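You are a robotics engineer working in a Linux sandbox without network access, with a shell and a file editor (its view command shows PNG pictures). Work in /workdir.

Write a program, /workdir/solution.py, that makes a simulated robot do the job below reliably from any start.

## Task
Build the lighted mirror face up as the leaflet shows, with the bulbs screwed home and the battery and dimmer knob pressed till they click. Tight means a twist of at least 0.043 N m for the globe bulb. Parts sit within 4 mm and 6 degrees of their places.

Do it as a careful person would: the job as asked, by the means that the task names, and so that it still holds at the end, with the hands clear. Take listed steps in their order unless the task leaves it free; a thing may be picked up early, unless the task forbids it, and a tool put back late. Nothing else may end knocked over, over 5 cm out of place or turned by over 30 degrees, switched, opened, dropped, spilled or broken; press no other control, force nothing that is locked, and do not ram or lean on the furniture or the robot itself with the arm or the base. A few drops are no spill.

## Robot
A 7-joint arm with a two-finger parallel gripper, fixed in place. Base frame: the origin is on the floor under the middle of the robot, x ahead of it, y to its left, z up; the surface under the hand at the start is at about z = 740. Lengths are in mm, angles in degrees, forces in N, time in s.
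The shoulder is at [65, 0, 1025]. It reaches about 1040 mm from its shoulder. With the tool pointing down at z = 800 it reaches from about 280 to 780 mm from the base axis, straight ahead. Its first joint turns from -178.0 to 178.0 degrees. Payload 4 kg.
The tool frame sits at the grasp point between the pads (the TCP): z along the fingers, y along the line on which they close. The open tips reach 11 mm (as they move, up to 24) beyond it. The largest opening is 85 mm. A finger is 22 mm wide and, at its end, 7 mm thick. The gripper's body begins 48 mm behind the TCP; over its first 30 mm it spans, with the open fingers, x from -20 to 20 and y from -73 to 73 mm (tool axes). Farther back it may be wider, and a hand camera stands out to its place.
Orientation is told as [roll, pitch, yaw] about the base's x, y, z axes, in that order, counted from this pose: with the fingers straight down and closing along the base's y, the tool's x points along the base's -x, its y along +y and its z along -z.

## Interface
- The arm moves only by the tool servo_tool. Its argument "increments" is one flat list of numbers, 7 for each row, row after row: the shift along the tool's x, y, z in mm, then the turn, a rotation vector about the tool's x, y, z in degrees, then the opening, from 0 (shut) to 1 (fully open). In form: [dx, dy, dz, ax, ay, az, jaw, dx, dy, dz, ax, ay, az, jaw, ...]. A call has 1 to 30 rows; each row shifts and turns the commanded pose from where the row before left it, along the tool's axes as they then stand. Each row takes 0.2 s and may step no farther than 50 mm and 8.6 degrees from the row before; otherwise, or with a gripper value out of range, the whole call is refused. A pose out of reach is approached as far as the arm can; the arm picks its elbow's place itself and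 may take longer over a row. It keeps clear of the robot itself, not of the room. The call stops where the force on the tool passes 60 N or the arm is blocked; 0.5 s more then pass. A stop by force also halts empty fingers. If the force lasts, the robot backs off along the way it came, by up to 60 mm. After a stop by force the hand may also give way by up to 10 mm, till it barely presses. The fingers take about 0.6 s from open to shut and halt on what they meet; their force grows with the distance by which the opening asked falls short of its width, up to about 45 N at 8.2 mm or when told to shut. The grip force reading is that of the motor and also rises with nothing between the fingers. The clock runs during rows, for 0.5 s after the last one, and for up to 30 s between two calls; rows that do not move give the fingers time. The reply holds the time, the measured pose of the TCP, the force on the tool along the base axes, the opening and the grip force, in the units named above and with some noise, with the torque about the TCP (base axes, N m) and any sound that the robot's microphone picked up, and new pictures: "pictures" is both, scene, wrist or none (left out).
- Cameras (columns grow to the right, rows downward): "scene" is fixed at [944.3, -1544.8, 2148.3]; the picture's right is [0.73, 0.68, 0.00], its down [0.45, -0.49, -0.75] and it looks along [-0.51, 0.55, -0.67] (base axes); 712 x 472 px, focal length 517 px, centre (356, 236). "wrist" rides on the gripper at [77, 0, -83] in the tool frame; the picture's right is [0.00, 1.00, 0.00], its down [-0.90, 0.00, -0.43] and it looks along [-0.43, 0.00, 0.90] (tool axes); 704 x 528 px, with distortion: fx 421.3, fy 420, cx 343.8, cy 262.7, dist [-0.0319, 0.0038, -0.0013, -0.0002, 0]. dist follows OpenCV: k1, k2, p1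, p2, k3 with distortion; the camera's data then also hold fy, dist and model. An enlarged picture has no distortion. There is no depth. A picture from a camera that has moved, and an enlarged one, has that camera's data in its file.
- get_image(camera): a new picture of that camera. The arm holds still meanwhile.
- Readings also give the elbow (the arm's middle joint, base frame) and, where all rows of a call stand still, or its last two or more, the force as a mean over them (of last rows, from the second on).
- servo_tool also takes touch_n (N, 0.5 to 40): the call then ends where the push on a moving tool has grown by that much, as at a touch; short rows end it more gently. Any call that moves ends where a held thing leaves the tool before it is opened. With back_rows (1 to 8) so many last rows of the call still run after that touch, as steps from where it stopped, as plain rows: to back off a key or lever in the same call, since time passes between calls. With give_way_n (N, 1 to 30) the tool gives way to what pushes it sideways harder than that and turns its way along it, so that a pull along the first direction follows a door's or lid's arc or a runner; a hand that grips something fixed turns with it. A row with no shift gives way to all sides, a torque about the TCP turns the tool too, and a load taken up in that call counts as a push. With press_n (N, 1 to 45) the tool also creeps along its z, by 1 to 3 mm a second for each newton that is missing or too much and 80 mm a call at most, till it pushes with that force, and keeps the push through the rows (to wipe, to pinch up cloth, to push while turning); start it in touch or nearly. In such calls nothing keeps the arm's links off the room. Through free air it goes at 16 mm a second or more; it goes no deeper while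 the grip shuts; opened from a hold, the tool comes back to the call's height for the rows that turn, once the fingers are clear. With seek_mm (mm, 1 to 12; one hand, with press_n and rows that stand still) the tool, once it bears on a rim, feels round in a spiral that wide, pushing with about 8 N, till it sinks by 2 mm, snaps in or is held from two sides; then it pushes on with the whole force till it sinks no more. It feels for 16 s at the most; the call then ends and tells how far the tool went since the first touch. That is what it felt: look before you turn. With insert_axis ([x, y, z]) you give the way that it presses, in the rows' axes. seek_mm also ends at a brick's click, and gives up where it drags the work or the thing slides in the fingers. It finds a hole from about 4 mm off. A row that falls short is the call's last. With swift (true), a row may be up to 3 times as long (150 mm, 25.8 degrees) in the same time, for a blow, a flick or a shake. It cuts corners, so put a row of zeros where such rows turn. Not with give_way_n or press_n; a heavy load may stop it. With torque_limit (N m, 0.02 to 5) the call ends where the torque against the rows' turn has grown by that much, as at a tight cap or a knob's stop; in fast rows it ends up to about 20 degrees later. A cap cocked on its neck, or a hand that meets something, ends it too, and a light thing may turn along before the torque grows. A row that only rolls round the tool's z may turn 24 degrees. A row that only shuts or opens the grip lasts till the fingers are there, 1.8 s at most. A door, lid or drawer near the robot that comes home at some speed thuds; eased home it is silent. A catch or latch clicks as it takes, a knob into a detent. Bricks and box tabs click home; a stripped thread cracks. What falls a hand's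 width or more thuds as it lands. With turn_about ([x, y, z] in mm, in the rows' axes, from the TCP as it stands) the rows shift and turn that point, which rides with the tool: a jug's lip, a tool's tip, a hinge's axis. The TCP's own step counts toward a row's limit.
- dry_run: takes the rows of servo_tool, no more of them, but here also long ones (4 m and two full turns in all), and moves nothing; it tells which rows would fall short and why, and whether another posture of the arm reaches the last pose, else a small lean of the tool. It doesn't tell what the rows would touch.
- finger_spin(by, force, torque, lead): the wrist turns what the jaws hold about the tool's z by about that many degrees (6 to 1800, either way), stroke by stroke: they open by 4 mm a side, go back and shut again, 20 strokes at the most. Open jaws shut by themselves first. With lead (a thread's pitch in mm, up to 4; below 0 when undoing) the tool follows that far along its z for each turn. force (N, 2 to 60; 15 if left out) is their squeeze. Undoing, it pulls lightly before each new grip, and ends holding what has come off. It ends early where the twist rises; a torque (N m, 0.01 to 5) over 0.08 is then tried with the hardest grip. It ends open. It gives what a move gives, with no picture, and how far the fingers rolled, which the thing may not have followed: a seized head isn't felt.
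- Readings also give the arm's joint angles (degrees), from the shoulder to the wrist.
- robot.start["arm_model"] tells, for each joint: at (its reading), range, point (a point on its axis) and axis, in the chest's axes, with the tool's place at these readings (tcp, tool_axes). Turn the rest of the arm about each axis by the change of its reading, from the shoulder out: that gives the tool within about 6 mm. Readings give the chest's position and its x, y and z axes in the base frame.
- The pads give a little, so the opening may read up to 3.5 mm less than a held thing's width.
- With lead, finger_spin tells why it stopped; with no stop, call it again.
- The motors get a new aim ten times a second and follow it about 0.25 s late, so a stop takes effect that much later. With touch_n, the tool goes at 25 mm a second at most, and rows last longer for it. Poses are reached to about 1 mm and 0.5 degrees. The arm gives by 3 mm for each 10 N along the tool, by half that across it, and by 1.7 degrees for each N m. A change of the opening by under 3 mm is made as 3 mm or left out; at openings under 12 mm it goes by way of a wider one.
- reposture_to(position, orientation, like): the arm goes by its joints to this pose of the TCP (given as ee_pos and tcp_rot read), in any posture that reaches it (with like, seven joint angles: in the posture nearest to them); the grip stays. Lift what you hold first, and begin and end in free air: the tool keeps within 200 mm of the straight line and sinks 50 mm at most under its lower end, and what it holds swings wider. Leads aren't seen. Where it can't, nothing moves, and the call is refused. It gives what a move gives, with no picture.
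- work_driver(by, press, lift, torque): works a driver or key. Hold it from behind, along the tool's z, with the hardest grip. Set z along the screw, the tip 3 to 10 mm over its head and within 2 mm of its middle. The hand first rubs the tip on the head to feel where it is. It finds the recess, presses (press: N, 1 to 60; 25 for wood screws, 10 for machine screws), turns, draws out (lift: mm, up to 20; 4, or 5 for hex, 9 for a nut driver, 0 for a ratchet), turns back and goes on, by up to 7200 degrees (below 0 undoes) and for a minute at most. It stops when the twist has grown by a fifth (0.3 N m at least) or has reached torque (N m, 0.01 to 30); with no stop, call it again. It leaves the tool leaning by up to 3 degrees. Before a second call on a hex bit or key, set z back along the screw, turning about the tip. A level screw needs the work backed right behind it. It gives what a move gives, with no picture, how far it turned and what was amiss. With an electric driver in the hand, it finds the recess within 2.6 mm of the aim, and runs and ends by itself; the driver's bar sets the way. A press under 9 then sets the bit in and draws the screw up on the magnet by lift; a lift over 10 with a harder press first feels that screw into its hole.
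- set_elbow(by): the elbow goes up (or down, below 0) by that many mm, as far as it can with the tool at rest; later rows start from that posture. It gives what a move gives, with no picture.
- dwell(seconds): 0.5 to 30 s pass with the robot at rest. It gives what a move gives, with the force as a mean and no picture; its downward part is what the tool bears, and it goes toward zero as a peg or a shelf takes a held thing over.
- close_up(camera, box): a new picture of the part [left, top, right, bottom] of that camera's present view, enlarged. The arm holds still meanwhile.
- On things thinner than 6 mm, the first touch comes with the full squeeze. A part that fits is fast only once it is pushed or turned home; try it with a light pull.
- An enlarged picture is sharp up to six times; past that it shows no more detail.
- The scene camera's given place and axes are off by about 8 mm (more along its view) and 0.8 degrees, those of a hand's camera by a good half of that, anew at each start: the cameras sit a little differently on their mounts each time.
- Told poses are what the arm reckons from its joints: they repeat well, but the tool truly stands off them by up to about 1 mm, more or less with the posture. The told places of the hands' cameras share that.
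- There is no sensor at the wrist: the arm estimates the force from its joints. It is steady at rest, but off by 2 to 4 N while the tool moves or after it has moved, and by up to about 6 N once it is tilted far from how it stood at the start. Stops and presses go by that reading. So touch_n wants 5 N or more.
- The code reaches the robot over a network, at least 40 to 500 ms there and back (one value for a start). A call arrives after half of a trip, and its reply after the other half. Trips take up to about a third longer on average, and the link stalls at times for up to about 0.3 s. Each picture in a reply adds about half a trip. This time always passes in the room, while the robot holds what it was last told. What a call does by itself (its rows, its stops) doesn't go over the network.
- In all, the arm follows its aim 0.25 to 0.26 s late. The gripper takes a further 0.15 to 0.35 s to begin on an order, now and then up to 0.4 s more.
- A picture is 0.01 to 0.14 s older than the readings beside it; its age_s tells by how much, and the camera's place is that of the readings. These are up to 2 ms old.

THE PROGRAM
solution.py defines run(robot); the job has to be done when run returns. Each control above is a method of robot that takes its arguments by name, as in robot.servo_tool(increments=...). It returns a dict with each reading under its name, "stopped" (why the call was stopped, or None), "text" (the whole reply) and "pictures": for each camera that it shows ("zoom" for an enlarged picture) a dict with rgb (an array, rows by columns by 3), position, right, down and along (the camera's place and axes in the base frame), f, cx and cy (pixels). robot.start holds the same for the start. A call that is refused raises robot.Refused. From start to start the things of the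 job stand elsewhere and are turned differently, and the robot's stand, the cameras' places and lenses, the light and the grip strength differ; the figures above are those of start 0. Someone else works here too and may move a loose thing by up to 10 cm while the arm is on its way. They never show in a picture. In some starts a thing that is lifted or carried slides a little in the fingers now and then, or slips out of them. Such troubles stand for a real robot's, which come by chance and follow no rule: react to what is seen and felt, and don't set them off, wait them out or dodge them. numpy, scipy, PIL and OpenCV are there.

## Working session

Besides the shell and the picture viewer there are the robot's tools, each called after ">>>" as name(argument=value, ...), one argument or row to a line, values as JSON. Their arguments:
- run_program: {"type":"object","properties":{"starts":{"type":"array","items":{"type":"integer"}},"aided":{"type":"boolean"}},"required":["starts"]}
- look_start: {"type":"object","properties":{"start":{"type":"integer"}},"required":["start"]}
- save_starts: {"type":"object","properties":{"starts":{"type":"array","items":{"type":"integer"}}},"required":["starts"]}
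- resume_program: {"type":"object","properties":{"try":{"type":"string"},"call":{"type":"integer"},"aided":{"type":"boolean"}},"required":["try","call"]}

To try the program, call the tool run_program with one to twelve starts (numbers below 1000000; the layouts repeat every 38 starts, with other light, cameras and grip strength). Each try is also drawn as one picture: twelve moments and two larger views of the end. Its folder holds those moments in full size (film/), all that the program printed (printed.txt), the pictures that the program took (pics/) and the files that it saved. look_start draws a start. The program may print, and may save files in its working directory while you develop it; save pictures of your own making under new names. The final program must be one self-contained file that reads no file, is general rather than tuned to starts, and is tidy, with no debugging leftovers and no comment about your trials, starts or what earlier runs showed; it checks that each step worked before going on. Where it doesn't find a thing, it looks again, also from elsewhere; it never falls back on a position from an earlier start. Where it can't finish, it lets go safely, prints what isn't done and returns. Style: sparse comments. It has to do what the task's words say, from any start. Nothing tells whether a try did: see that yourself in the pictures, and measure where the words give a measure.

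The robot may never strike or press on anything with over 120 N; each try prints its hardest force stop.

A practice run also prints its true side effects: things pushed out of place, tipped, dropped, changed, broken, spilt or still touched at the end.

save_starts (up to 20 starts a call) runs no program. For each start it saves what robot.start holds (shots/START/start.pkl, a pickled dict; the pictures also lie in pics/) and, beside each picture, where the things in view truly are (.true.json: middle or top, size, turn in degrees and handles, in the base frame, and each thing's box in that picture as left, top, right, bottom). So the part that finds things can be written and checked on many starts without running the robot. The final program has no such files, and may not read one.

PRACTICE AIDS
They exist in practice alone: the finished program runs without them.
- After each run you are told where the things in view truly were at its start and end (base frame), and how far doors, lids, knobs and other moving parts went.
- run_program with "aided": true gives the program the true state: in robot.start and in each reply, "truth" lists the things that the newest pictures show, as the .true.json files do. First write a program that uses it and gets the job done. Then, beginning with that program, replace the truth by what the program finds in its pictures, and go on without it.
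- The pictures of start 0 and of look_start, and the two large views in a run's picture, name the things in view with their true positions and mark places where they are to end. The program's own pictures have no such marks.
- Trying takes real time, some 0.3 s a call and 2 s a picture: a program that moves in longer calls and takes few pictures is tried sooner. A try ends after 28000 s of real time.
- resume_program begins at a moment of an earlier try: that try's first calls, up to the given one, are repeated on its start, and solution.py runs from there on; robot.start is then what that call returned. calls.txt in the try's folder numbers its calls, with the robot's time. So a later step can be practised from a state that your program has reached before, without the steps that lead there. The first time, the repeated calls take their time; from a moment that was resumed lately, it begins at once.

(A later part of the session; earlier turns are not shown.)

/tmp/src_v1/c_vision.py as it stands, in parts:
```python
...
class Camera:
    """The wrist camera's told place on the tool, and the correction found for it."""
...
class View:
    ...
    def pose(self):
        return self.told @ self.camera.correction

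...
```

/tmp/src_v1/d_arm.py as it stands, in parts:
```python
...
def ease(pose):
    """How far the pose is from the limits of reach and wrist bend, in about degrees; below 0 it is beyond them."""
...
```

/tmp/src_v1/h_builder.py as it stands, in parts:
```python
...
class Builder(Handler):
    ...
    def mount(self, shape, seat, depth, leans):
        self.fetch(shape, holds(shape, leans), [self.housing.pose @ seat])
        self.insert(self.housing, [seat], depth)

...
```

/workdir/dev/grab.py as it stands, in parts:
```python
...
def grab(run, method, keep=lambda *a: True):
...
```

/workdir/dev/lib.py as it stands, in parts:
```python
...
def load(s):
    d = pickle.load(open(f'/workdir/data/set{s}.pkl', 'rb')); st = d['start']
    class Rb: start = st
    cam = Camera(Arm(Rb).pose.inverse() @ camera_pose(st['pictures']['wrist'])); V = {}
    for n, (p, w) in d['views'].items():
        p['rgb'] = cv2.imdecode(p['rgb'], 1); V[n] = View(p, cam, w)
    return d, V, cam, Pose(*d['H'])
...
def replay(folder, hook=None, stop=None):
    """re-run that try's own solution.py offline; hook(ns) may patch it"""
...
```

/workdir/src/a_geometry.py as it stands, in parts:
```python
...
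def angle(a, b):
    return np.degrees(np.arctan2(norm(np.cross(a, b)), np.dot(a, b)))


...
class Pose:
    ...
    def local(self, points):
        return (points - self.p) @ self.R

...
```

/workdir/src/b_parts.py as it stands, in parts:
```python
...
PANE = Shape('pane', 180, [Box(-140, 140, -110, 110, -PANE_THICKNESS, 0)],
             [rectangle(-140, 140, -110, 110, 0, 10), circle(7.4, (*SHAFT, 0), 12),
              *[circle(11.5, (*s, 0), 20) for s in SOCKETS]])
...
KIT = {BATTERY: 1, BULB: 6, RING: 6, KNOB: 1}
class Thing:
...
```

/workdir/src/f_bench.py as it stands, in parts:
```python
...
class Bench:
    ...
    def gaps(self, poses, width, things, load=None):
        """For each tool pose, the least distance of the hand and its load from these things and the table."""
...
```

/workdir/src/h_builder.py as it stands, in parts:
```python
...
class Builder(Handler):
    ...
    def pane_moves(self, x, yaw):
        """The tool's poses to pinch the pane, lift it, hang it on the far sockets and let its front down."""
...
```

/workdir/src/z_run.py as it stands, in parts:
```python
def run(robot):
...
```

```bash
cd /workdir; for s in 2 22 36; do echo "=== $s"; cut -c1-230 runs/026_start$s/log.txt | grep -v '   level' | head -70; done
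```

```text
=== 2
[0] ===== finding the kit 0.0
[15] housing [359.82 504.25 788.77] -44.46
[27] calibrated 0.7 [363.3  506.69 785.97] [0.45 1.6  2.84] [0.83 0.19 0.59]
[48] tray 0.55 [254.53  35.37  21.62] [-0.42  0.37  0.06]
[48] leaflet 0.86 [-62.32 144.42   3.13] [0.11 1.17 1.38]
[48] pane 0.74 [-294.77  -25.44   33.15] [-0.05  0.13  0.03]
[48] found battery@[ 138 -182   15] t0/0 err[-1.3  0.3  1.1] yaw0.4
[48] found bulb@[147 -65  26] t67/68 err[-0.9  0.   0.7] bulb@[ 307 -134   27] t65/68 err[-1.5 -0.1  1.4] bulb@[255  70  44] t0/0 err[-1.9  1.6  0.8] bulb@[315 161  19] t72/68 err[-1.9  1.2  0.7] bulb@[324  70  44] t1/0 err[-1.4  
[48] found ring@[ 210 -164   14] t0/0 err[-0.8  0.3  0.7] ring@[ 302 -204    8] t0/0 err[-1.3  0.2  1.6] ring@[253 -69  13] t0/0 err[-1.   1.   0.3] ring@[349 -53  14] t0/0 err[-0.8  1.4  0.6] ring@[ 373 -120   14] t0/0 err[-0.9  
[48] found knob@[-169 -161   13] t0
[48] ===== the battery 53.4
[51] pick battery@[ 138 -182   15] t0/0 err[-1.2  0.3  0.8] yaw0.4 0.95 moved [ 0.08  0.01 -0.24] lean 0.0 jaw 60 roll 12.66 ease 70.12
[54] gripped 44.9 [-0.92  0.   17.28]
[58] in hand battery@[ 60  10 119] t0/1 err[-0.6 -0.4  0.3] yaw-0.5 [0.92 0.84] change [-0.42 -0.05  1.  ] [-0.38 -0.19 -0.29]
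[58] track housing 0.81 [ 0.52 -0.23 -0.  ] housing@[ 1  0 46] t0/0 err[-1.2  0.5  9. ]
[60] in hand battery@[ 1 10 82] t0/0 err[-0.2  0.2  0.3] yaw-0.1 [0.93 0.85] change [-0.05 -0.01  0.06] [-0.12  0.    0.06]
[60] track housing 0.57 [ 0.43  0.29 -0.  ] housing@[ 1  1 46] t0/0 err[-0.8  0.7  9. ]
[62] entry [-0.36  0.55 -0.4 ]
[63] lowered [ 0.44 -0.15  0.7 ] False [-0.2, -0.2, -1.2]
[66] in seat battery@[ 1 12 49] t3/6 err[-1.   0.5 -0. ] yaw0.7 0.83 0.83 [-0.04  0.96 13.02]
[70] touched [ 0.46 -0.29 -1.61]
[71]    pressed [ 0.26  0.01 -2.61] [0.1, -0.5, 7.6]
[72]    pressed [ 0.06 -0.19 -7.91] [0.8, 1.7, 5.8]
[73]    pressed [ 0.16 -0.19 -7.91] [-0.7, -0.1, 9.9]
[74]    pressed [ 0.26 -0.19 -8.11] [-1.1, -1.1, 12.8]
[75]    pressed [ 0.36 -0.19 -8.31] [-0.7, -0.9, 13.9]
[76]    pressed [ 0.46 -0.19 -8.41] [-1.8, -2.2, 15.9]
[77]    pressed [ 0.16 -0.09 -8.51] [-1.8, -2.6, 18.2]
[78]    pressed [ 0.16  0.01 -8.81] [-2.0, -3.2, 19.4]
[79]    pressed [ 0.16  0.11 -8.81] [-2.4, -4.0, 21.3]
[80]    pressed [ 0.56  0.21 -9.31] [-3.1, -4.8, 23.7]
[81]    pressed [ 0.66  0.21 -9.41] [-3.5, -5.4, 25.9]
[82] STOPPED stopped in row 1: the force on the tool passed its limit at 60 N (the readings are from after the stop); the commanded pose is now the measured one
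[82] HEARD ['heard: snap']
[82]    pressed [  0.46  -0.19 -12.91] [0.9, 0.3, -0.1]
[85] in seat battery@[ 0 11 35] t1/0 err[-1.9 -0.1 -0.7] yaw0.1 0.92 0.92 [-0.23 -0.12 -0.61]
[85] ===== the pane 125.4
[85] shift bulb@[147 -65  26] t67/67 err[-1.9  0.   0.7]
[85] shift knob@[-169 -161   13] t0/0 err[-1.3 -0.7 -0.7]
[88] pick knob@[-170 -161   14] t1/0 err[-2.  -0.2 -0.2] 0.78 moved [-0.7   0.58  0.49] lean 0.0 jaw 41 roll -52.2 ease 72.32
[91] gripped 26.0 [-1.28  0.   23.35]
[95] in hand knob@[ 180 -151   82] t2/1 err[-0.5  0.6  0.9] [0.79 0.71] change [ 1.28 -0.06 -0.82] [ 0.24 -1.45  0.  ]
[104] inspected knob@[ 210 -101   14] t0/0 err[-1.5  0.9  0.4]
[104] shift bulb@[147 -65  26] t67/67 err[-1.9  0.   0.7]
[104] shift ring@[ 210 -164   14] t0/0 err[-0.8  0.3  0.7]
[107] pick ring@[ 210 -163   13] t0/0 err[-0.4  0.8  0.2] 0.82 moved [ 0.37  0.55 -0.53] lean 0.0 jaw 50 roll -80.77 ease 81.75
[110] gripped 34.7 [-0.65  0.   20.02]
[114] in hand ring@[ 281 -130   84] t0/0 err[-0.9  1.2  0.2] [0.83 0.76] change [-0.05 -0.07  0.32] [-0.36  0.03  0.  ]
[123] inspected ring@[309 -81  15] t0/0 err[-1.2  1.5  1.8]
[123] shift bulb@[147 -65  26] t67/67 err[-1.9  0.   0.7]
[123] shift knob@[ 210 -101   14] t0/0 err[-1.5  0.9  0.4]
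[126] pick knob@[ 210 -100   15] t0/0 err[-1.   1.3  0.7] 0.75 moved [0.52 0.4  0.36] lean 0.0 jaw 41 roll -22.17 ease 77.71
[129] gripped 25.5 [-0.13  0.   20.67]
[133] in hand knob@[ 215 -195   84] t1/0 err[0.3 1.1 0.9] [0.73 0.65] change [0.81 0.01 0.34] [-0.2  -1.47 -0.  ]
[142] inspected knob@[ 229 -141   14] t0/0 err[-1.6  1.2 -0.4]
[142] shift bulb@[147 -65  26] t67/67 err[-1.9  0.   0.7]
[142] shift knob@[ 229 -141   14] t0/0 err[-1.6  1.2 -0.4]
[145] pick knob@[ 229 -140   14] t1/0 err[-0.9  1.4  0.3] 0.76 moved [0.68 0.16 0.68] lean 0.0 jaw 41 roll -33.91 ease 82.35
[148] gripped 26.0 [ 0.18  0.   19.5 ]
[152] in hand knob@[ 201 -189   85] t0/1 err[-0.1  0.9  1.2] [0.81 0.73] change [ 0.74 -0.01 -0.08] [-0.17 -0.26 -0.  ]
[162] inspected knob@[ 229 -140   14] t0/0 err[-1.1  0.6  0.2]
[162] TROUBLE fit_pane no way to bring the pane
[163] shift bulb@[147 -65  26] t67/67 err[-1.9  0.   0.7]
[163] shift bulb@[147 -65  26] t67/67 err[-1.9  0.   0.7]
[163] shift knob@[ 229 -140   14] t0/0 err[-1.1  0.6  0.2]
[166] pick knob@[ 229 -140   14] t1/0 err[-0.5  0.6  0.5] 0.74 moved [0.62 0.03 0.21] lean 0.0 jaw 41 roll -18.92 ease 82.18
[169] gripped 26.0 [-0.36  0.   19.94]
[173] in hand knob@[ 173 -139   85] t1/1 err[-1.   1.1  1. ] [0.82 0.74] change [ 0.53 -0.02  0.11] [ 0.05 -0.33  0.  ]
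[182] inspected knob@[ 228 -140   14] t0/0 err[-1.4  1.   0. ]
[182] shift bulb@[147 -65  26] t67/67 err[-1.9  0.   0.7]
=== 22
[0] ===== finding the kit 0.0
[6] housing [359.3  365.25 785.41] -45.05
[18] calibrated 0.73 [366.   364.94 785.97] [ 3.79 -4.91 -0.03] [ 0.17 -0.04 -0.07]
[39] tray 0.58 [255.18  34.99  21.87] [ 0.32 -0.06  0.01]
[39] leaflet 0.86 [-31.97 154.04   5.42] [0.16 2.2  1.15]
[39] pane 0.79 [-295.06  -25.22   32.53] [0.16 0.23 0.02]
[39] found battery@[ -40 -149   14] t0/0 err[ 1.5 -0.4 -0. ] yaw0.4
[39] found bulb@[ 194 -203   18] t69/68 err[ 1.9 -0.2 -0.4] bulb@[364  83  25] t69/67 err[ 1.1 -0.2  0.7] bulb@[325   0  43] t0/0 err[0.8 0.1 0.2] bulb@[255  70  43] t0/0 err[0.9 0.1 0.1] bulb@[184 109  25] t67/67 err[ 2.1 -0.1  0
[39] found ring@[309 -86  12] t0/0 err[ 1.  -0.5 -0.5] ring@[ 321 -138   12] t0/0 err[ 1.5  0.3 -0.4] ring@[377 -92  12] t0/0 err[ 1.9  0.3 -0.3] ring@[207 -79  13] t0/0 err[ 1.7 -0.5 -0.2] ring@[ 134 -201    9] t11/11 err[ 1.6 -0
[39] found knob@[-181 -182   13] t0/0 err[ 1.2  0.  -1.3]
[39] ===== the battery 46.9
[42] pick battery@[ -40 -149   14] t1/0 err[ 0.8 -0.2 -0.3] yaw0.1 0.92 moved [-0.63  0.28 -0.32] lean 0.0 jaw 60 roll -17.68 ease 42.48
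[45] gripped 45.2 [-0.38  0.   17.93]
[49] in hand battery@[ 57  11 120] t0/1 err[ 0.7 -0.3 -0.6] yaw0.3 [0.89 0.82] change [-1.65 -0.05 -0.16] [-0.17  0.15  0.08]
[49] track housing 0.77 [-0.07 -0.3  -0.01] housing@[ 0  0 46] t0/0 err[ 0.9 -0.4  9. ]
[51] in hand battery@[ 0 10 82] t0/0 err[ 0.7 -0.8  0.2] yaw0.2 [0.9  0.82] change [-0.04 -0.02  0.04] [-0.12 -0.06  0.09]
[51] track housing 0.53 [-0.48  0.25 -0.01] housing@[ 0  0 46] t0/0 err[ 0.5 -0.1  9. ]
[53] entry [-0.34  0.65  0.13]
[54] lowered [ 0.86 -0.65  0.83] False [-1.4, -1.4, -0.9]
[57] in seat battery@[ 0 10 49] t2/3 err[ 1.2  0.2 -0.2] yaw-0.1 0.91 0.91 [ 0.3   0.65 12.83]
[61] touched [ 0.38 -0.96 -1.83]
[62]    pressed [ 0.78 -0.76 -6.23] [-1.7, -0.6, 5.6]
[63]    pressed [ 0.88 -0.86 -7.23] [-2.6, -0.9, 9.0]
[64]    pressed [ 1.28 -1.06 -8.33] [-3.0, -1.7, 13.2]
[65]    pressed [ 1.38 -1.06 -8.73] [-3.4, -2.9, 15.5]
[66]    pressed [ 1.38 -0.96 -8.73] [-3.7, -3.2, 17.3]
[67] HEARD ['heard: snap']
[67]    pressed [  0.78  -0.36 -12.63] [-0.6, -3.6, 12.8]
[68]    pressed [  0.88  -0.36 -12.73] [-0.7, -3.9, 14.6]
[69]    pressed [  0.88  -0.26 -12.73] [-1.4, -4.8, 18.3]
[70]    pressed [  0.88  -0.26 -12.73] [-1.7, -5.3, 20.3]
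[73] in seat battery@[-1 11 37] t1/0 err[1.4 0.1 0.7] yaw0.0 0.86 0.86 [-0.18  1.39  0.7 ]
[73] ===== the pane 116.9
[73] shift knob@[-181 -182   13] t0/0 err[ 1.2  0.  -1.3]
[76] pick knob@[-181 -182   14] t1/0 err[ 1.2  0.1 -0.6] 0.72 moved [-0.03  0.02  0.69] lean 0.0 jaw 41 roll -97.29 ease 58.39
[79] gripped 25.9 [-0.53  0.   20.67]
[83] in hand knob@[ 163 -188   86] t0/1 err[ 1.9 -0.   0.6] [0.68 0.6 ] change [-0.26  0.   -1.27] [ 0.33  0.16 -0.  ]
[92] inspected knob@[ 189 -140   13] t0/0 err[ 1.   0.5 -0.6]
[92] shift ring@[ 134 -201    9] t11/11 err[ 1.6 -0.2 -0.5]
[95] pick ring@[ 134 -202    9] t11/11 err[ 1.  -0.2 -0.5] 0.83 moved [-0.64  0.05  0.03] lean 12.0 jaw 50 roll -15.97 ease 20.57
[98] gripped 34.4 [ 0.71  0.   20.29]
[102] in hand ring@[ 224 -113   94] t1/0 err[ 1.  -0.4 -0.3] [0.95 0.87] change [-1.43 -0.09  0.05] [ 0.29 -0.9   0.  ]
[111] inspected ring@[ 251 -141   12] t0/0 err[ 1.3 -0.1 -0.6]
[111] shift knob@[ 189 -140   13] t0/0 err[ 1.   0.5 -0.6]
[114] pick knob@[ 190 -140   14] t0/0 err[ 1.3  0.2 -0.4] 0.76 moved [ 0.35 -0.28  0.21] lean 0.0 jaw 41 roll -6.21 ease 57.67
[117] gripped 25.9 [-0.43  0.   19.66]
[121] in hand knob@[ 204 -194   85] t1/1 err[ 0.6  0.4 -0.1] [0.83 0.76] change [-0.69 -0.05 -0.73] [-0.13 -0.21  0.  ]
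[130] inspected knob@[ 191 -139   13] t0/0 err[ 1.3 -0.4 -0.8]
[130] shift knob@[ 191 -139   13] t0/0 err[ 1.3 -0.4 -0.8]
[133] pick knob@[ 190 -139   13] t0/0 err[ 1.2 -0.2 -0.5] 0.8 moved [-0.06  0.16  0.32] lean 0.0 jaw 41 roll 38.99 ease 58.1
[136] gripped 25.9 [-0.7   0.   20.07]
[140] in hand knob@[ 151 -179   83] t1/0 err[ 1.8 -0.3  0.5] [0.83 0.75] change [-0.18  0.   -0.59] [-0.1  -0.21 -0.  ]
[149] inspected knob@[ 190 -140   13] t0/0 err[ 0.7 -0.2 -0.8]
[149] TROUBLE fit_pane no way to bring the pane
[150] shift knob@[ 190 -140   13] t0/0 err[ 0.7 -0.2 -0.8]
[153] pick knob@[ 190 -139   13] t0/0 err[ 1.  -0.  -0.5] 0.76 moved [0.35 0.17 0.31] lean 0.0 jaw 41 roll -21.37 ease 57.88
[156] gripped 25.9 [ 0.14  0.   20.38]
[160] in hand knob@[ 191 -195   84] t0/1 err[0.9 1.2 0.3] [0.81 0.74] change [-0.64 -0.06 -1.12] [-0.18  0.33  0.  ]
[169] inspected knob@[ 190 -140   13] t0/0 err[ 0.5 -0.5 -0.8]
[169] shift knob@[ 190 -140   13] t0/0 err[ 0.5 -0.5 -0.8]
[172] pick knob@[ 190 -140   14] t1/0 err[ 0.7 -0.3 -0.4] 0.79 moved [0.19 0.17 0.44] lean 0.0 jaw 41 roll 24.06 ease 57.74
[175] gripped 25.9 [ 0.21  0.   19.6 ]
[179] in hand knob@[ 238 -167   85] t0/1 err[0.1 0.7 1. ] [0.83 0.76] change [-0.09 -0.02 -1.05] [ 0.24 -0.22  0.  ]
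[188] inspected knob@[ 191 -140   13] t0/0 err[ 1.2 -0.3 -1.2]
[188] shift knob@[ 191 -140   13] t0/0 err[ 1.2 -0.3 -1.2]
[191] pick knob@[ 191 -140   14] t0/0 err[ 1.  -0.2 -0.1] 0.84 moved [-0.13  0.05  1.1 ] lean 0.0 jaw 41 roll 84.11 ease 57.87
[194] gripped 25.9 [ 0.2   0.   19.51]
[198] in hand knob@[ 218 -187   84] t1/1 err[0.8 0.3 0. ] [0.77 0.69] change [ 0.13 -0.02 -0.22] [ 0.1  -0.32  0.  ]
[207] inspected knob@[ 190 -139   13] t0/0 err[ 1.  -0.2 -0.5]
[207] shift knob@[ 190 -139   13] t0/0 err[ 1.  -0.2 -0.5]
=== 36
[0] ===== finding the kit 0.0
[3] housing [394.25 541.82 782.22] -46.07
[15] calibrated 0.75 [397.74 542.51 785.96] [ 3.61 -0.73 -3.6 ] [ 0.24 -0.17  0.01]
[36] tray 0.6 [254.58  35.17  21.69] [0.06 0.14 0.06]
[36] leaflet 0.81 [-46.37 163.64   4.09] [-0.39  6.68  4.29]
[36] pane 0.76 [-294.73  -25.51   33.03] [ 0.03 -0.05  0.05]
[36] found battery@[-219 -170   15] t0/0 err[-0.6 -0.1  1.1] yaw-0.2
[36] found bulb@[371  71  25] t70/67 err[-0.4  1.1  0.5] bulb@[339 -57  25] t68/67 err[-0.9 -0.1  0.3] bulb@[292 171  18] t70/68 err[-0.9  0.5 -0.4] bulb@[255   0  44] t1/0 err[-0.4  0.2  0.4] bulb@[185   0  44] t1/0 err[-1.2  0.5
[36] found ring@[ 190 -181   13] t0/0 err[-0.8  0.1 -0.2] ring@[ 377 -141   13] t0/0 err[-1.3  0.7 -0.4] ring@[ 271 -131   13] t0/0 err[-0.8  0.7 -0. ] ring@[253 -70  13] t0/0 err[-0.2 -0.1 -0.3] ring@[ 321 -138   13] t0/0 err[-1.
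[36] found knob@[ -73 -189   13] t25/28 err[ 0.1  0.5 -0.4]
[36] ===== the battery 41.1
[39] pick battery@[-218 -170   14] t1/0 err[-0.2 -0.7  0.1] yaw-0.4 0.95 moved [ 0.4  -0.53 -1.01] lean 0.0 jaw 60 roll -32.96 ease 63.08
[42] gripped 45.2 [ 0.44  0.   16.7 ]
[46] in hand battery@[ 58   9 120] t1/1 err[ 0.6 -0.4 -0.5] yaw-0.4 [0.9  0.82] change [-0.63  0.11  0.28] [-0.46  0.34 -0.12]
[46] track housing 0.8 [ 0.54  0.01 -0.01] housing@[ 0  0 46] t0/0 err[0.3 0.5 9. ]
[48] in hand battery@[ 0 10 83] t0/1 err[ 0.1 -0.5 -0. ] yaw0.2 [0.92 0.84] change [-0.12 -0.02  0.12] [-0.11  0.    0.14]
[48] track housing 0.59 [-0.1   0.12 -0.01] housing@[ 0  0 46] t0/0 err[0.2 0.6 8.9]
[50] entry [-0.    0.51  0.36]
[51] lowered [0.5  0.31 4.66] True [-1.8, 0.5, 1.0]
[52] STOPPED stopped in row 10: it sank and bears again, or is held from two sides; the commanded pose is now the measured one
[52] SOUGHT [ 0.4  -0.89 -6.44] stopped in row 10: it sank and bears again, or is held from two sides; the commanded pose is now the measured one
[55] in seat battery@[ 0 10 42] t1/0 err[ 0.4  0.6 -0. ] yaw-0.3 0.9 0.9 [0.05 0.03 6.01]
[59] touched [ 0.72  0.43 -0.79]
[60]    pressed [ 0.62  0.53 -1.29] [-2.5, -2.0, 12.1]
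[61]    pressed [ 0.62  0.73 -2.19] [-3.2, -4.0, 16.2]
[62] HEARD ['heard: snap']
[62]    pressed [ 1.22  1.23 -6.49] [-1.7, -0.2, 13.7]
[63]    pressed [ 1.22  1.33 -6.49] [-3.1, -2.0, 16.6]
[64]    pressed [ 1.32  1.33 -6.49] [-3.4, -2.4, 18.0]
[65]    pressed [ 1.32  1.43 -6.49] [-4.1, -3.5, 20.7]
[68] in seat battery@[ 0 12 37] t1/0 err[-0.   0.6  1. ] yaw0.0 0.82 0.82 [-0.34  1.18  1.06]
[68] ===== the pane 114.3
[74] pane pane@[-294  -25   33] t0/0 err[-0.   0.1  0.2] yaw-0.3 0.76 [-294.15  -25.39  -16.42]
[74] TROUBLE fit_pane no way to take the pane
[75] shift knob@[ -73 -189   13] t25/28 err[ 0.1  0.5 -0.4]
[78] pick knob@[ -73 -189   12] t28/28 err[-0.3 -0.1 -0.7] 0.77 moved [-0.4  -0.55 -0.27] lean 0.0 jaw 41 roll -53.07 ease 58.85
[81] gripped 25.5 [ 0.19  0.   19.  ]
[85] in hand knob@[341 -50  85] t0/1 err[ 0.5 -0.6  1. ] [0.75 0.68] change [ 1.33  0.06 -0.67] [-0.06 -0.03  0.  ]
[94] inspected knob@[388 -80  14] t0/0 err[-1.2  0.5 -0.5]
[94] shift ring@[ 190 -181   13] t0/0 err[-0.8  0.1 -0.2]
[97] pick ring@[ 190 -180   13] t1/0 err[-0.6  0.6 -0.1] 0.74 moved [0.26 0.56 0.12] lean 0.0 jaw 50 roll -85.63 ease 82.5
[100] gripped 34.6 [ 0.14  0.   20.04]
[104] in hand ring@[ 267 -140   84] t1/1 err[ 0.4 -0.1  0.1] [0.86 0.77] change [ 0.74  0.08 -0.35] [-0.45  0.52  0.  ]
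[113] inspected ring@[ 210 -141   13] t0/0 err[-0.9 -0.1 -0.3]
[113] shift ring@[185 -70  13] t0/0 err[-0.4 -0.   0.1]
[116] pick ring@[185 -70  12] t1/0 err[-0.4 -0.  -0.8] 0.84 moved [-0.09  0.02 -0.85] lean 0.0 jaw 50 roll -57.05 ease 68.1
[119] gripped 35.0 [ 0.33  0.   19.15]
[123] in hand ring@[266 -80  86] t1/1 err[-0.1  0.8 -0. ] [0.93 0.85] change [ 0.18  0.09 -0.91] [ 0.03 -0.42  0.  ]
[133] inspected ring@[210 -80  13] t0/0 err[-0.5 -0.2 -0.1]
[133] shift ring@[ 210 -141   13] t0/0 err[-0.9 -0.1 -0.3]
[136] pick ring@[ 210 -140   13] t0/0 err[-0.4  0.1 -0. ] 0.86 moved [0.48 0.2  0.29] lean 0.0 jaw 50 roll 96.45 ease 77.24
[139] gripped 34.6 [ 0.28  0.   20.45]
[144] in hand ring@[ 155 -124   83] t0/0 err[-0.2  0.6  0.1] [0.75 0.67] change [-0.16  0.15 -0.24] [ 0.37 -0.16  0.  ]
[153] inspected ring@[ 209 -139   13] t0/0 err[-0.3  0.2  0.1]
[153] TROUBLE fit_pane no way to bring the pane
[154] shift ring@[ 209 -139   13] t0/0 err[-0.3  0.2  0.1]
[157] pick ring@[ 210 -139   14] t0/0 err[0.2 0.4 0.5] 0.81 moved [0.47 0.16 0.41] lean 0.0 jaw 50 roll -98.73 ease 77.01
[160] gripped 34.6 [-1.17  0.   20.25]
[164] in hand ring@[ 195 -196   84] t1/0 err[0.5 0.2 0.2] [0.78 0.7 ] change [0.58 0.13 0.24] [-0.09 -0.7  -0.  ]
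[173] inspected ring@[ 209 -140   14] t0/0 err[-0.   0.6  0.5]
[173] shift ring@[ 209 -140   14] t0/0 err[-0.   0.6  0.5]
[176] pick ring@[ 209 -140   13] t0/0 err[ 0.   0.4 -0.5] 0.82 moved [ 0.02 -0.2  -1.01] lean 0.0 jaw 50 roll -8.53 ease 77.09
[179] gripped 34.6 [ 0.4   0.   19.94]
[183] in hand ring@[ 266 -140   84] t0/0 err[0.6 0.4 0.5] [0.89 0.81] change [ 0.24  0.1  -0.59] [ 0.17 -0.08  0.  ]
[192] inspected ring@[ 210 -140   13] t0/0 err[-0.2  0.3  0.2]
[192] shift ring@[ 210 -140   13] t0/0 err[-0.2  0.3  0.2]
[195] pick ring@[ 210 -139   13] t0/0 err[0.1 0.7 0.2] 0.86 moved [ 0.33  0.36 -0.01] lean 0.0 jaw 50 roll 96.26 ease 77.06
[198] gripped 34.6 [-0.27  0.   20.68]
[202] in hand ring@[ 268 -140   84] t0/0 err[-0.4  0.4  0.5] [0.88 0.8 ] change [0.22 0.08 0.1 ] [ 0.06  0.05 -0.  ]
[211] inspected ring@[ 210 -140   13] t0/0 err[-0.7  0.4 -0.3]
```

```bash
cd /workdir; cat dev/lib.py dev/grab.py dev/ed.py dev/calls.py dev/hist.py; cat /tmp/t13.py; cat summ.py
```

```text
import glob, pickle, time, sys
for f in sorted(glob.glob('/workdir/src/[a-y]_*.py')): exec(compile(open(f).read(), f, 'exec'))
np.set_printoptions(suppress=True, precision=2, linewidth=170)
def load(s):
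    d = pickle.load(open(f'/workdir/data/set{s}.pkl', 'rb')); st = d['start']
    class Rb: start = st
    cam = Camera(Arm(Rb).pose.inverse() @ camera_pose(st['pictures']['wrist'])); V = {}
    for n, (p, w) in d['views'].items():
        p['rgb'] = cv2.imdecode(p['rgb'], 1); V[n] = View(p, cam, w)
    return d, V, cam, Pose(*d['H'])
def draw(v, things, others=(), k=2, box=None):
    im = v.rgb[:, :, ::-1].copy(); im[~v.clear] = im[~v.clear] // 2 + np.array([60, 0, 60], np.uint8)
    im = cv2.resize(im, None, fx=k, fy=k, interpolation=cv2.INTER_CUBIC)
    for t in things:
        for p in v.project(t.pose(shown(t, v, others)[:, 0])): cv2.circle(im, tuple(np.round(((p + .5) * k - .5) * 8).astype(int)), 9, (0, 0, 255), -1, cv2.LINE_AA, 3)
    if box is not None:
        c = ((v.project(box[0]) + .5) * k).astype(int); r = int(box[1]); im = cv2.copyMakeBorder(im, 900, 900, 900, 900, 0); c = np.clip(c + 900, r, 4000); im = im[c[1] - r:c[1] + r, c[0] - r:c[0] + r]
    return im
def sheet(ims, cols, out='/tmp/a.png'):
    ims = list(ims)
    while len(ims) % cols: ims.append(ims[0] * 0)
    cv2.imwrite(out, np.vstack([np.hstack(ims[i:i + cols]) for i in range(0, len(ims), cols)]))
def calibrated(s):
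    d, V, cam, H = load(s); h = Thing(HOUSING, H.moved(786 * Z)); vs = [V[n] for n in V if n[0] in 'fc']
    fit(h, vs, 10, (.01, .01, 3), reach=6, free_camera=True); a = fit(h, vs, 10, (.01, .01, 3), reach=2, free_camera=True)
    cam.doubt = .8
    for v in V.values(): v.mask_fingers(.8)
    return d, V, cam, H, h, a
class Replay:
    """feeds recorded replies back, so that explore() can be re-run offline"""
    class Refused(Exception): pass
    def __init__(s, folder):
        s.start, s.calls = pickle.load(open(f'/workdir/runs/{folder}/calls.pkl', 'rb')); s.i = 0
    def reply(s, i):
        o = dict(s.calls[i][2]); o['pictures'] = {n: {**p, 'rgb': cv2.imdecode(p['rgb'], 1)} for n, p in o['pictures'].items()}; return o
    def view(s, i, cam):
        w = next(c[2]['grip_width'] for c in s.calls[i::-1] if c[2] and 'grip_width' in c[2])
        return View(s.reply(i)['pictures']['wrist'], cam, w)
    def __getattr__(s, name):
        def call(**k):
            assert s.calls[s.i][0] == name, (s.i, name, s.calls[s.i][0]); s.i += 1
            if s.calls[s.i - 1][2] is None: raise s.Refused()
            return s.reply(s.i - 1)
        return call
def say(*a): print(*[round(float(x), 2) if isinstance(x, (float, np.floating)) else x for x in a])
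def rebind(things):
    for t in things: t.shape = globals()[t.shape.name.upper()]
def compare(th, T):
    key = {'battery': 'pack'}.get(th.shape.name, th.shape.name); c = th.pose((0, 0, -8 * (th.shape is BULB)))
    t = min([t for t in T if t['name'].endswith(key)], key=lambda t: norm(c - t['centre']), default=None)
    if t is None: return 'no truth'
    return f"{th.shape.name} err {np.round(c - t['centre'], 1)} tilt {angle(th.pose.R[:, 2], Z):.0f}/{t['tilt']}" + (f" yaw {wrap(2 * (bearing(th.pose.R[:, 0]) - t['yaw'])) / 2:.1f}" if key == 'pack' else '')
def replay(folder, hook=None, stop=None):
    """re-run that try's own solution.py offline; hook(ns) may patch it"""
    src = open(f'/workdir/runs/{folder}/solution.py').read().split('import pickle, sys, time, traceback')[0]
    ns = {}; exec(src, ns); r = Replay(folder); ns['say'] = lambda *a: None; ns['Bench'].told = lambda s, t: ''; ns['replay'] = r
    if hook: hook(ns)
    try: ns['run'](r)
    except (SystemExit, IndexError): pass
    return ns
"""grab.py run method : replays a run and stores the state at each call of that Builder method in /tmp/grab_RUN.pkl"""
exec(open('/workdir/dev/lib.py').read())
def grab(run, method, keep=lambda *a: True):
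    REC=[]
    def hook(ns):
        old=getattr(ns['Builder'],method)
        def f(s,*a,**k):
            r=ns['replay']; T=r.calls[r.i-1][2].get('truth') or []
            vs=[v for x in a if isinstance(x,list) for v in x if isinstance(v,ns['View'])]
            ts=[x for x in a if isinstance(x,ns['Thing'])]
            idx=[next(i for i in range(r.i-1,-1,-1) if r.calls[i][0]=='get_image' and np.allclose(r.calls[i][2]['pictures']['wrist']['position'],v.told.p)) for v in vs]
            pk=lambda t:(t.shape.name,t.pose.p.copy(),t.pose.R.copy())
            c=s.camera
            REC.append(dict(i=r.i,things=[pk(t) for t in s.things],built=[s.things.index(t) for t in s.built],args=[pk(t) for t in ts],views=idx,T=T,cam=(c.mount.p,c.mount.R,c.correction.p,c.correction.R),held=s.held and pk(s.held)))
            return old(s,*a,**k)
        setattr(ns['Builder'],method,f)
    replay(run,hook); pickle.dump(REC,open(f'/workdir/data/grab_{run}_{method}.pkl','wb')); return REC
def unpack(r,rec):
    c=rec['cam']; cam=Camera(Pose(c[0],c[1])); cam.correction=Pose(c[2],c[3]); cam.doubt=.6
    mk=lambda t:Thing(globals()[t[0].upper()],Pose(t[1],t[2]))
    return [mk(t) for t in rec['things']],[mk(t) for t in rec['args']],[r.view(i,cam) for i in rec['views']]
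if __name__=='__main__' and len(sys.argv)>2: print(len(grab(sys.argv[1],sys.argv[2])))
def sub(path, old, new):
    path='/workdir/src/'+path
    s=open(path).read(); assert s.count(old)==1,(path,old[:70],s.count(old)); open(path,'w').write(s.replace(old,new))
def between(path, a, b, new):
    path='/workdir/src/'+path
    s=open(path).read(); assert s.count(a)==1,(a,s.count(a)); i=s.index(a); j=s.index(b,i+1) if b else len(s); open(path,'w').write(s[:i]+new+s[j:])
A,B,C,D,E,F,G,H='a_geometry.py b_parts.py c_vision.py d_arm.py e_find.py f_bench.py g_handler.py h_builder.py'.split()
import pickle,sys,numpy as np
np.set_printoptions(suppress=True,precision=1,linewidth=200)
st,C=pickle.load(open(f'/workdir/runs/{sys.argv[1]}/calls.pkl','rb'))
for i in range(int(sys.argv[2])-1,int(sys.argv[3])):
    n,k,o,who=C[i]
    if n=='dry_run' and len(sys.argv)<5: continue
    ks={a:b for a,b in k.items() if a not in('increments','camera')}
    if o is None: print(i+1,n,'refused'); continue
    if n in('get_image','dry_run'): print(i+1,n,who[-3:-1],o['text'][:200] if n=='dry_run' else ''); continue
    print(i+1,n,who[-4:-1],len(k.get('increments',[]))//7,ks,o['clock'],o['ee_pos'],o['tcp_rot'],'F',o['wrist_force'],'M',o['moment'],'w',o['grip_width'],(o['stopped'] or '')[:70],[l for l in o['text'].split('\n') if 'heard' in l], o['joint angles'] if len(sys.argv)>4 else '')
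"""hist.py run [from to]: every change of the true poses seen at get_image calls"""
import pickle,sys,numpy as np
st,C=pickle.load(open(f'/workdir/runs/{sys.argv[1]}/calls.pkl','rb')); a,b=map(int,sys.argv[2:4]) if len(sys.argv)>3 else (0,10**6)
seen=set()
for i,c in enumerate(C):
    if c[0]=='get_image' and c[2] and 'truth' in c[2]:
        new=[]
        for t in c[2]['truth']:
            if not any(k[0]==t['name'] and np.abs(np.subtract(k[1],t['centre'])).max()<1.5 for k in seen):
                seen.add((t['name'],tuple(t['centre'])))
                if t['centre'][2]<830 or 'bulb' in t['name'] and t['centre'][2]<835: new.append(f"{t['name'].split()[-1]}{[int(x) for x in t['centre']]} t{t['tilt']} y{t['yaw']:.0f}")
        if new and a<=i<=b: print(i+1,c[3][-3:-1],*new)
exec(open('/tmp/t12.py').read().split('for k in')[0])
th,args,vs=unpack(r,R[2]); b=Builder.__new__(Builder); b.things=th; b.table=739.6; b.housing=th[0]; b.tray=th[1]; b.frame=Pose(th[0].pose.p-46*Z,th[0].pose.R)
b.loose=[t for t in th if t.shape in KIT and t.pose.p[2]<790]; b.pane=[t for t in th if t.shape is PANE][0]
bulb=min(b.stock(BULB),key=lambda t:norm(b.frame.local(t.pose.p)-(157,-53,25)))
things=b.but(bulb,b.pane); res=[]
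for lean in (22,45,68,90,112):
  for side in (0,28,-28,180,152,-152):
    for up in (0,3,6,9):
      for off in (0,3,-3):
        h=Hold(37.6,9+up,lean,side,0)
        tools=[bulb.pose@Pose(R=turn(a*Z))@h.tool@Pose((0,off,0)) for a in range(0,360,8)]
        tools=[t for t in tools if t.R[2,2]<-.4]
        if not tools: continue
        g0=np.minimum(b.gaps(tools,37.6,things),b.gaps(tools,45.6,[*things,bulb]))
        g=np.min([b.gaps([t.back(d).moved(4*Z) for t in tools],45.6,things) for d in (0,14,30)],0)
        res+=[(min(a,c),a,c,lean,side,up,off,t.R[:,2]@b.frame.R,ease(t)) for a,c,t in zip(g0,g,tools)]
for x in sorted(res,key=lambda x:-x[0])[:14]: print(np.array(x[:7]),x[7],round(x[8]))
import json,pickle,sys,numpy as np
for s in map(int,sys.argv[1:]):
    st=pickle.load(open(f'shots/{s}/start.pkl','rb'))
    T={}
    for c in ('scene','wrist'):
        for t in json.load(open(f'shots/{s}/pics/000_{c}.true.json'))['things']:
            T[(t['name'],tuple(t['centre']))]=t
    print('START',s,st['ee_pos'],st['tcp_rot'],st['joint angles'],st['chest position'])
    for k in sorted(T):
        t=T[k]; print('   ',t['name'],t['centre'],t['size'],'yaw',t['yaw'],'tilt',t['tilt'], {a:b for a,b in t.items() if a not in('name','centre','size','yaw','tilt','box','foot_top_z')})
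```

```bash
cd /workdir; ls runs/026_start2 data; cat runs/026_start2/printed.txt | head; python summ.py 2 | cut -c1-170; cat /tmp/t12.py; cat dev/kin.py
```

```text
data:
ex22.pkl
ex24.pkl
ex33.pkl
grab_024_start1_track.pkl
grab_024_start24_track.pkl
set1.pkl
set24.pkl
set7.pkl
track21.pkl

runs/026_start2:
calls.pkl
calls.txt
film
film.png
log.txt
pics
printed.txt
solution.py
Not done: the pane and all that follows it in the leaflet (no way to bring the pane).
START 2 [44.0, 457.6, 1025.7] [0.0, 0.0, 0.1] [91.1, 21.6, -1.1, 83.4, 0.5, 75.1, 87.9] [-0.1, 0.1, 1024.9]
    battery pack [334.0, 280.0, 754.0] [70.0, 45.0, 16.0] yaw -122.0 tilt 0 {}
    black dimmer knob [131.0, 513.0, 754.0] [26.0, 26.0, 16.0] yaw 4.0 tilt 0 {}
    globe bulb [424.0, 364.0, 762.0] [38.0, 38.0, 54.0] yaw -135.0 tilt 68 {}
    globe bulb [487.0, 202.0, 762.0] [38.0, 38.0, 54.0] yaw 122.0 tilt 68 {}
    globe bulb [595.0, 276.0, 775.0] [38.0, 38.0, 54.0] yaw -45.0 tilt 0 {}
    globe bulb [595.0, 375.0, 775.0] [38.0, 38.0, 54.0] yaw -45.0 tilt 0 {}
    globe bulb [644.0, 326.0, 775.0] [38.0, 38.0, 54.0] yaw -45.0 tilt 0 {}
    globe bulb [701.0, 389.0, 756.0] [38.0, 38.0, 54.0] yaw -64.0 tilt 68 {}
    mirror housing [365.0, 506.0, 777.0] [250.0, 190.0, 62.0] yaw -45.0 tilt 0 {}
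    mirror pane [139.0, 697.0, 771.0] [280.0, 220.0, 3.0] yaw -45.0 tilt 0 {}
    trim ring [397.0, 242.0, 753.0] [35.0, 35.0, 14.0] yaw 48.0 tilt 0 {}
    trim ring [434.0, 149.0, 747.0] [35.0, 35.0, 14.0] yaw 71.0 tilt 0 {}
    trim ring [494.0, 278.0, 753.0] [35.0, 35.0, 14.0] yaw -45.0 tilt 0 {}
    trim ring [543.0, 157.0, 753.0] [35.0, 35.0, 14.0] yaw -136.0 tilt 0 {}
    trim ring [573.0, 221.0, 753.0] [35.0, 35.0, 14.0] yaw 122.0 tilt 0 {}
    trim ring [671.0, 233.0, 753.0] [35.0, 35.0, 14.0] yaw 86.0 tilt 0 {}
__name__='x'; exec(open('/workdir/dev/grab.py').read())
r=Replay('024_start24'); R=pickle.load(open('/workdir/data/grab_024_start24_track.pkl','rb'))
Bench.told=lambda s,t:''
for k in (2,-1):
    th,args,vs=unpack(r,R[k]); b=Builder.__new__(Builder); b.things=th; b.table=739.6; b.housing=th[0]; b.tray=th[1]; b.frame=Pose(th[0].pose.p-46*Z,th[0].pose.R)
    b.loose=[t for t in th if t.shape in KIT and t.pose.p[2]<790]; b.pane=[t for t in th if t.shape is PANE][0]
    bulb=min(b.stock(BULB),key=lambda t:norm(b.frame.local(t.pose.p)-(157,-53,25)))
    print(b.frame.local(bulb.pose.p), bulb.pose.R[:,2]@b.frame.R, [(t.shape.name,b.frame.local(t.pose.p).round()) for t in b.loose])
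    for things in (b.but(bulb),b.but(bulb,b.pane)):
        t=time.time(); n=[(round(angle(h.tool.R[:,2],-Z)),len(b.approaches(bulb,h,things))) for h in any_holds(BULB)]; print([x for x in n if x[1]],time.time()-t)
        P=b.plans(bulb,any_holds(BULB),b.free_spots(BULB),things); print(len(P),[(round(p[0],1),p[3]) for p in P[:3]],time.time()-t)
import numpy as np, pickle
from scipy.spatial.transform import Rotation as Rot
class Kin:
    def __init__(s, st):
        m = st['arm_model']; C = np.array(st['chest axes']).T; o = np.array(st['chest position'])
        s.q0 = np.array(m['at']); s.lim = np.array(m['range'])
        s.pt = np.array(m['point']) @ C.T + o; s.ax = np.array(m['axis']) @ C.T; s.ax /= np.linalg.norm(s.ax, axis=1)[:, None]
        s.tcp = C @ m['tcp'] + o; s.R = C @ np.array(m['tool_axes']).T
        s.K = np.array([np.cross(np.eye(3), a) for a in s.ax]); s.K2 = s.K @ s.K
    def fk(s, q):
        R = np.eye(3); t = np.zeros(3); P = []; A = []
        for i, d in enumerate(np.radians(q - s.q0)):
            P.append(R @ s.pt[i] + t); A.append(R @ s.ax[i])
            Ri = np.eye(3) + np.sin(d) * s.K[i] + (1 - np.cos(d)) * s.K2[i]
            t = t + R @ (s.pt[i] - Ri @ s.pt[i]); R = R @ Ri
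        return R @ s.tcp + t, R @ s.R, np.array(P), np.array(A)
    def ik(s, p, R, q, n=60):
        q = np.array(q, float)
        for _ in range(n):
            p1, R1, P, A = s.fk(q)
            e = np.r_[(p - p1) / 300, Rot.from_matrix(R @ R1.T).as_rotvec()]
            if np.abs(e).max() < 2e-3: return q
            J = np.r_[np.cross(A, p1 - P).T / 300, A.T]
            d = np.degrees(J.T @ np.linalg.solve(J @ J.T + 1e-3 * np.eye(6), e))
            q = np.clip(q + d * min(1, 25 / np.abs(d).max()), s.lim[:, 0], s.lim[:, 1])
    def margin(s, q):
        return np.minimum(q - s.lim[:, 0], s.lim[:, 1] - q).min()
    def follow(s, path, q):
        out = []
        for p, R in path:
            q = s.ik(p, R, q, 25)
            if q is None: return None
            out.append(q)
        return out
```

```bash
cd /workdir; cat > dev/scene.py <<'EOF'
"""offline Builders from stored scenes: data/scenes/N.pkl = dict(things=[(name,p,R)], cam, start)"""
__name__='x'; exec(open('/workdir/dev/grab.py').read())
import os
Bench.told=lambda s,t:f"{t.shape.name}@{np.round(s.frame.local(t.pose.p)).astype(int)} t{angle(t.pose.R[:, 2], Z):.0f}"
def store(run):
    def hook(ns):
        def f(s,*a,**k):
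            c=s.camera; os.makedirs('/workdir/data/scenes',exist_ok=True)
            pickle.dump(dict(things=[(t.shape.name,t.pose.p.copy(),t.pose.R.copy()) for t in s.things],cam=(c.mount.p,c.mount.R,c.correction.p,c.correction.R)),open(f"/workdir/data/scenes/{run.split('start')[1]}.pkl",'wb')); raise SystemExit
        ns['Builder'].install=f
    replay(run,hook)
def scene(n):
    d=pickle.load(open(f'/workdir/data/scenes/{n}.pkl','rb')); th=[Thing(globals()[t[0].upper()],Pose(t[1],t[2])) for t in d['things']]
    b=Builder.__new__(Builder); b.things=th; b.housing=th[0]; b.table=th[0].pose.p[2]-46; b.tray=th[1]; b.frame=Pose(th[0].pose.p-46*Z,th[0].pose.R)
    b.loose=[t for t in th if t.shape in KIT]; b.pane=[t for t in th if t.shape is PANE][0]; b.built=[]; b.held=None; b.dropped=False
    c=d['cam']; b.camera=Camera(Pose(c[0],c[1])); b.camera.correction=Pose(c[2],c[3])
    return b
EOF
cat > /tmp/s1.py <<'EOF'
exec(open('/workdir/dev/scene.py').read())
for r in sys.argv[1:]: t=time.time(); store(r); print(r,time.time()-t)
EOF
python /tmp/s1.py 026_start2 026_start22 & python /tmp/s1.py 026_start36 026_start33; wait
cat > /tmp/t14.py <<'EOF'
exec(open('/workdir/dev/scene.py').read())
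for n in (2,22,36,33):
    b=scene(n); print('==',n,b.housing.pose.p)
    fixed=[t for t in b.things if t not in b.loose and t not in (b.pane,b.housing)]
    for x,yaw in product((-30,20),(8,15,22,30,38,45)):
        pinch,lift,hung,low=b.pane_moves(x,yaw)
        print(x,yaw,'ease',np.round([ease(p) for p in [*pinch,*lift,hung,*low]]),'gap',b.gaps([*pinch,*low],22,fixed).round(),b.gaps([*lift,hung],3,fixed).round())
EOF
python /tmp/t14.py
```

```text
026_start36 57.78405785560608
026_start33 51.613046407699585
026_start2 59.785167932510376
026_start22 50.57974648475647
== 2 [363.3  506.69 785.97]
-30 8 ease [49. 51. 53. 38. 35. 21. 22. 24. 25. 14.] gap [89. 19. -3. 38. 37. 21. 47.] [ 7. 55. 30.]
-30 15 ease [42. 44. 47. 34. 31. 27. 38. 41. 42. 34.] gap [89. 19. -4. 37. 37. 21. 46.] [ 6. 54. 29.]
-30 22 ease [34. 36. 39. 29. 26. 31. 50. 58. 58. 56.] gap [87. 18. -5. 35. 36. 20. 44.] [ 5. 53. 29.]
-30 30 ease [23. 25. 29. 21. 19. 32. 48. 54. 54. 52.] gap [43. 16. -6. 33. 36. 20. 42.] [ 3. 52. 28.]
-30 38 ease [ 9.  5. 12. 11. 10. 30. 44. 48. 48. 45.] gap [-1. -1. -8. 30. 36. 20. 40.] [-2. 27. 27.]
-30 45 ease [-10. -15.  -6.  -6.  -1.  28.  38.  41.  42.  38.] gap [-36. -36. -10.  27.  33.  17.  36.] [-5. -4. 27.]
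20 8 ease [51. 52. 54. 38. 35. 10.  5.  8.  8. -5.] gap [89. 19. -2. 39. 38. 22. 47.] [ 8. 55. 30.]
20 15 ease [45. 47. 49. 35. 32. 22. 20. 23. 24. 14.] gap [89. 19. -3. 37. 37. 21. 46.] [ 7. 54. 30.]
20 22 ease [38. 40. 43. 31. 28. 28. 37. 40. 41. 35.] gap [87. 18. -4. 36. 37. 21. 45.] [ 6. 53. 29.]
20 30 ease [29. 31. 34. 25. 22. 31. 48. 55. 55. 54.] gap [84. 17. -6. 33. 36. 20. 43.] [ 3. 52. 28.]
20 38 ease [18. 20. 24. 17. 15. 31. 45. 50. 51. 49.] gap [49. 12. -8. 30. 36. 20. 41.] [-2. 51. 28.]
20 45 ease [ 7.  8. 14.  9.  8. 30. 41. 45. 45. 42.] gap [14.  8. -9. 28. 33. 17. 36.] [-5. 46. 27.]
== 22 [366.   364.94 785.97]
-30 8 ease [ 49.  50.  51.  36.  33. -29. -45. -46. -44. -55.] gap [95. 25.  3. 43. 41. 25. 51.] [10. 62. 34.]
-30 15 ease [ 44.  46.  48.  34.  30. -15. -29. -29. -27. -34.] gap [94. 24.  2. 42. 40. 25. 50.] [10. 61. 34.]
-30 22 ease [ 38.  41.  44.  31.  27.  -0. -11. -10.  -9. -12.] gap [92. 23.  1. 40. 40. 24. 49.] [ 9. 60. 34.]
-30 30 ease [30. 33. 37. 26. 22. 18. 10. 12. 14. 14.] gap [44. 20. -0. 38. 40. 24. 47.] [ 7. 59. 33.]
-30 38 ease [21. 24. 29. 19. 16. 35. 32. 34. 36. 39.] gap [ 0. -0. -2. 35. 40. 23. 44.] [ 3. 27. 32.]
-30 45 ease [13. 15. 21. 13. 10. 34. 45. 49. 50. 48.] gap [-35. -35.  -6.  32.  38.  22.  41.] [-3. -3. 31.]
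20 8 ease [ 50.  51.  52.  36.  33. -41. -60. -61. -59. -75.] gap [95. 25.  3. 43. 41. 25. 51.] [10. 62. 34.]
20 15 ease [ 46.  49.  50.  35.  32. -31. -47. -47. -45. -56.] gap [94. 24.  2. 42. 40. 25. 50.] [ 9. 61. 34.]
20 22 ease [ 41.  44.  47.  33.  30. -17. -30. -30. -28. -34.] gap [93. 23.  1. 40. 40. 24. 49.] [ 9. 60. 34.]
20 30 ease [ 34.  38.  41.  29.  26.  -0. -10.  -8.  -6.  -8.] gap [90. 20. -0. 38. 40. 24. 47.] [ 7. 59. 33.]
20 38 ease [26. 30. 34. 24. 20. 18. 12. 14. 16. 17.] gap [50. 16. -2. 35. 40. 23. 44.] [ 3. 58. 32.]
20 45 ease [19. 22. 27. 18. 15. 35. 31. 33. 36. 39.] gap [15. 11. -6. 32. 38. 22. 41.] [ 1. 47. 31.]
== 36 [397.74 542.51 785.96]
-30 8 ease [51. 52. 54. 40. 38. 24. 43. 45. 46. 34.] gap [93. 23.  1. 41. 39. 24. 50.] [11. 59. 33.]
-30 15 ease [43. 45. 48. 36. 33. 29. 53. 61. 62. 53.] gap [92. 22.  0. 40. 39. 23. 49.] [10. 58. 32.]
-30 22 ease [34. 36. 39. 30. 28. 32. 52. 60. 60. 58.] gap [91. 21. -1. 38. 39. 23. 47.] [ 9. 57. 32.]
-30 30 ease [20. 16. 19. 19. 20. 32. 49. 54. 55. 53.] gap [43. 20. -2. 36. 38. 22. 45.] [ 5. 56. 31.]
-30 38 ease [-4. -8. -2. -2.  3. 31. 44. 47. 48. 45.] gap [-1. -1. -4. 33. 38. 22. 43.] [ 1. 27. 30.]
-30 45 ease [-24. -28. -20. -20. -15.  27.  38.  40.  41.  37.] gap [-36. -35.  -8.  30.  36.  20.  39.] [-3. -3. 29.]
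20 8 ease [53. 54. 56. 40. 37. 18. 27. 30. 30. 16.] gap [93. 23.  1. 41. 40. 24. 50.] [11. 59. 33.]
20 15 ease [47. 48. 50. 37. 34. 25. 41. 44. 45. 34.] gap [92. 22.  0. 40. 39. 23. 49.] [10. 58. 32.]
20 22 ease [39. 41. 44. 33. 30. 29. 51. 60. 59. 54.] gap [91. 21. -1. 38. 39. 23. 47.] [ 9. 57. 32.]
20 30 ease [29. 31. 34. 26. 24. 32. 49. 56. 56. 55.] gap [88. 20. -2. 36. 38. 22. 45.] [ 5. 56. 31.]
20 38 ease [17. 15. 21. 17. 16. 31. 46. 50. 50. 48.] gap [49. 16. -4. 33. 38. 22. 43.] [ 1. 55. 30.]
20 45 ease [-0. -5.  3.  3.  7. 29. 41. 44. 44. 41.] gap [14. 11. -8. 30. 36. 20. 39.] [-1. 47. 30.]
== 33 [400.47 471.14 785.98]
-30 8 ease [51. 52. 54. 38. 35. 10.  5.  8.  8. -5.] gap [94. 24.  2. 43. 41. 25. 51.] [10. 61. 34.]
-30 15 ease [45. 47. 49. 35. 33. 22. 20. 23. 24. 14.] gap [93. 23.  1. 41. 40. 24. 50.] [10. 60. 34.]
-30 22 ease [38. 40. 43. 31. 28. 28. 37. 40. 41. 35.] gap [91. 22.  0. 40. 40. 24. 48.] [ 9. 59. 33.]
-30 30 ease [29. 31. 34. 25. 22. 31. 48. 55. 55. 54.] gap [44. 20. -1. 37. 39. 23. 46.] [ 6. 58. 32.]
-30 38 ease [18. 20. 24. 17. 15. 31. 45. 50. 51. 49.] gap [-0. -0. -3. 35. 39. 23. 44.] [ 2. 27. 32.]
-30 45 ease [ 7.  8. 14.  9.  8. 30. 41. 45. 45. 42.] gap [-35. -35.  -7.  32.  37.  21.  41.] [-4. -4. 31.]
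20 8 ease [ 53.  53.  54.  37.  35.  -3.  -9.  -6.  -6. -21.] gap [94. 24.  2. 42. 41. 25. 51.] [10. 61. 34.]
20 15 ease [48. 49. 51. 36. 33.  9.  4.  7.  8. -4.] gap [93. 23.  1. 41. 40. 24. 50.] [10. 60. 34.]
20 22 ease [42. 44. 46. 33. 30. 22. 20. 23. 24. 16.] gap [92. 22.  0. 40. 40. 24. 48.] [ 9. 59. 33.]
20 30 ease [33. 36. 39. 28. 25. 28. 40. 43. 44. 40.] gap [89. 20. -1. 37. 39. 23. 46.] [ 6. 58. 32.]
20 38 ease [24. 26. 30. 22. 19. 31. 46. 52. 52. 51.] gap [50. 16. -3. 35. 39. 23. 44.] [ 2. 57. 32.]
20 45 ease [15. 17. 22. 15. 13. 31. 43. 47. 48. 46.] gap [15. 11. -7. 32. 37. 21. 41.] [ 0. 46. 31.]
```

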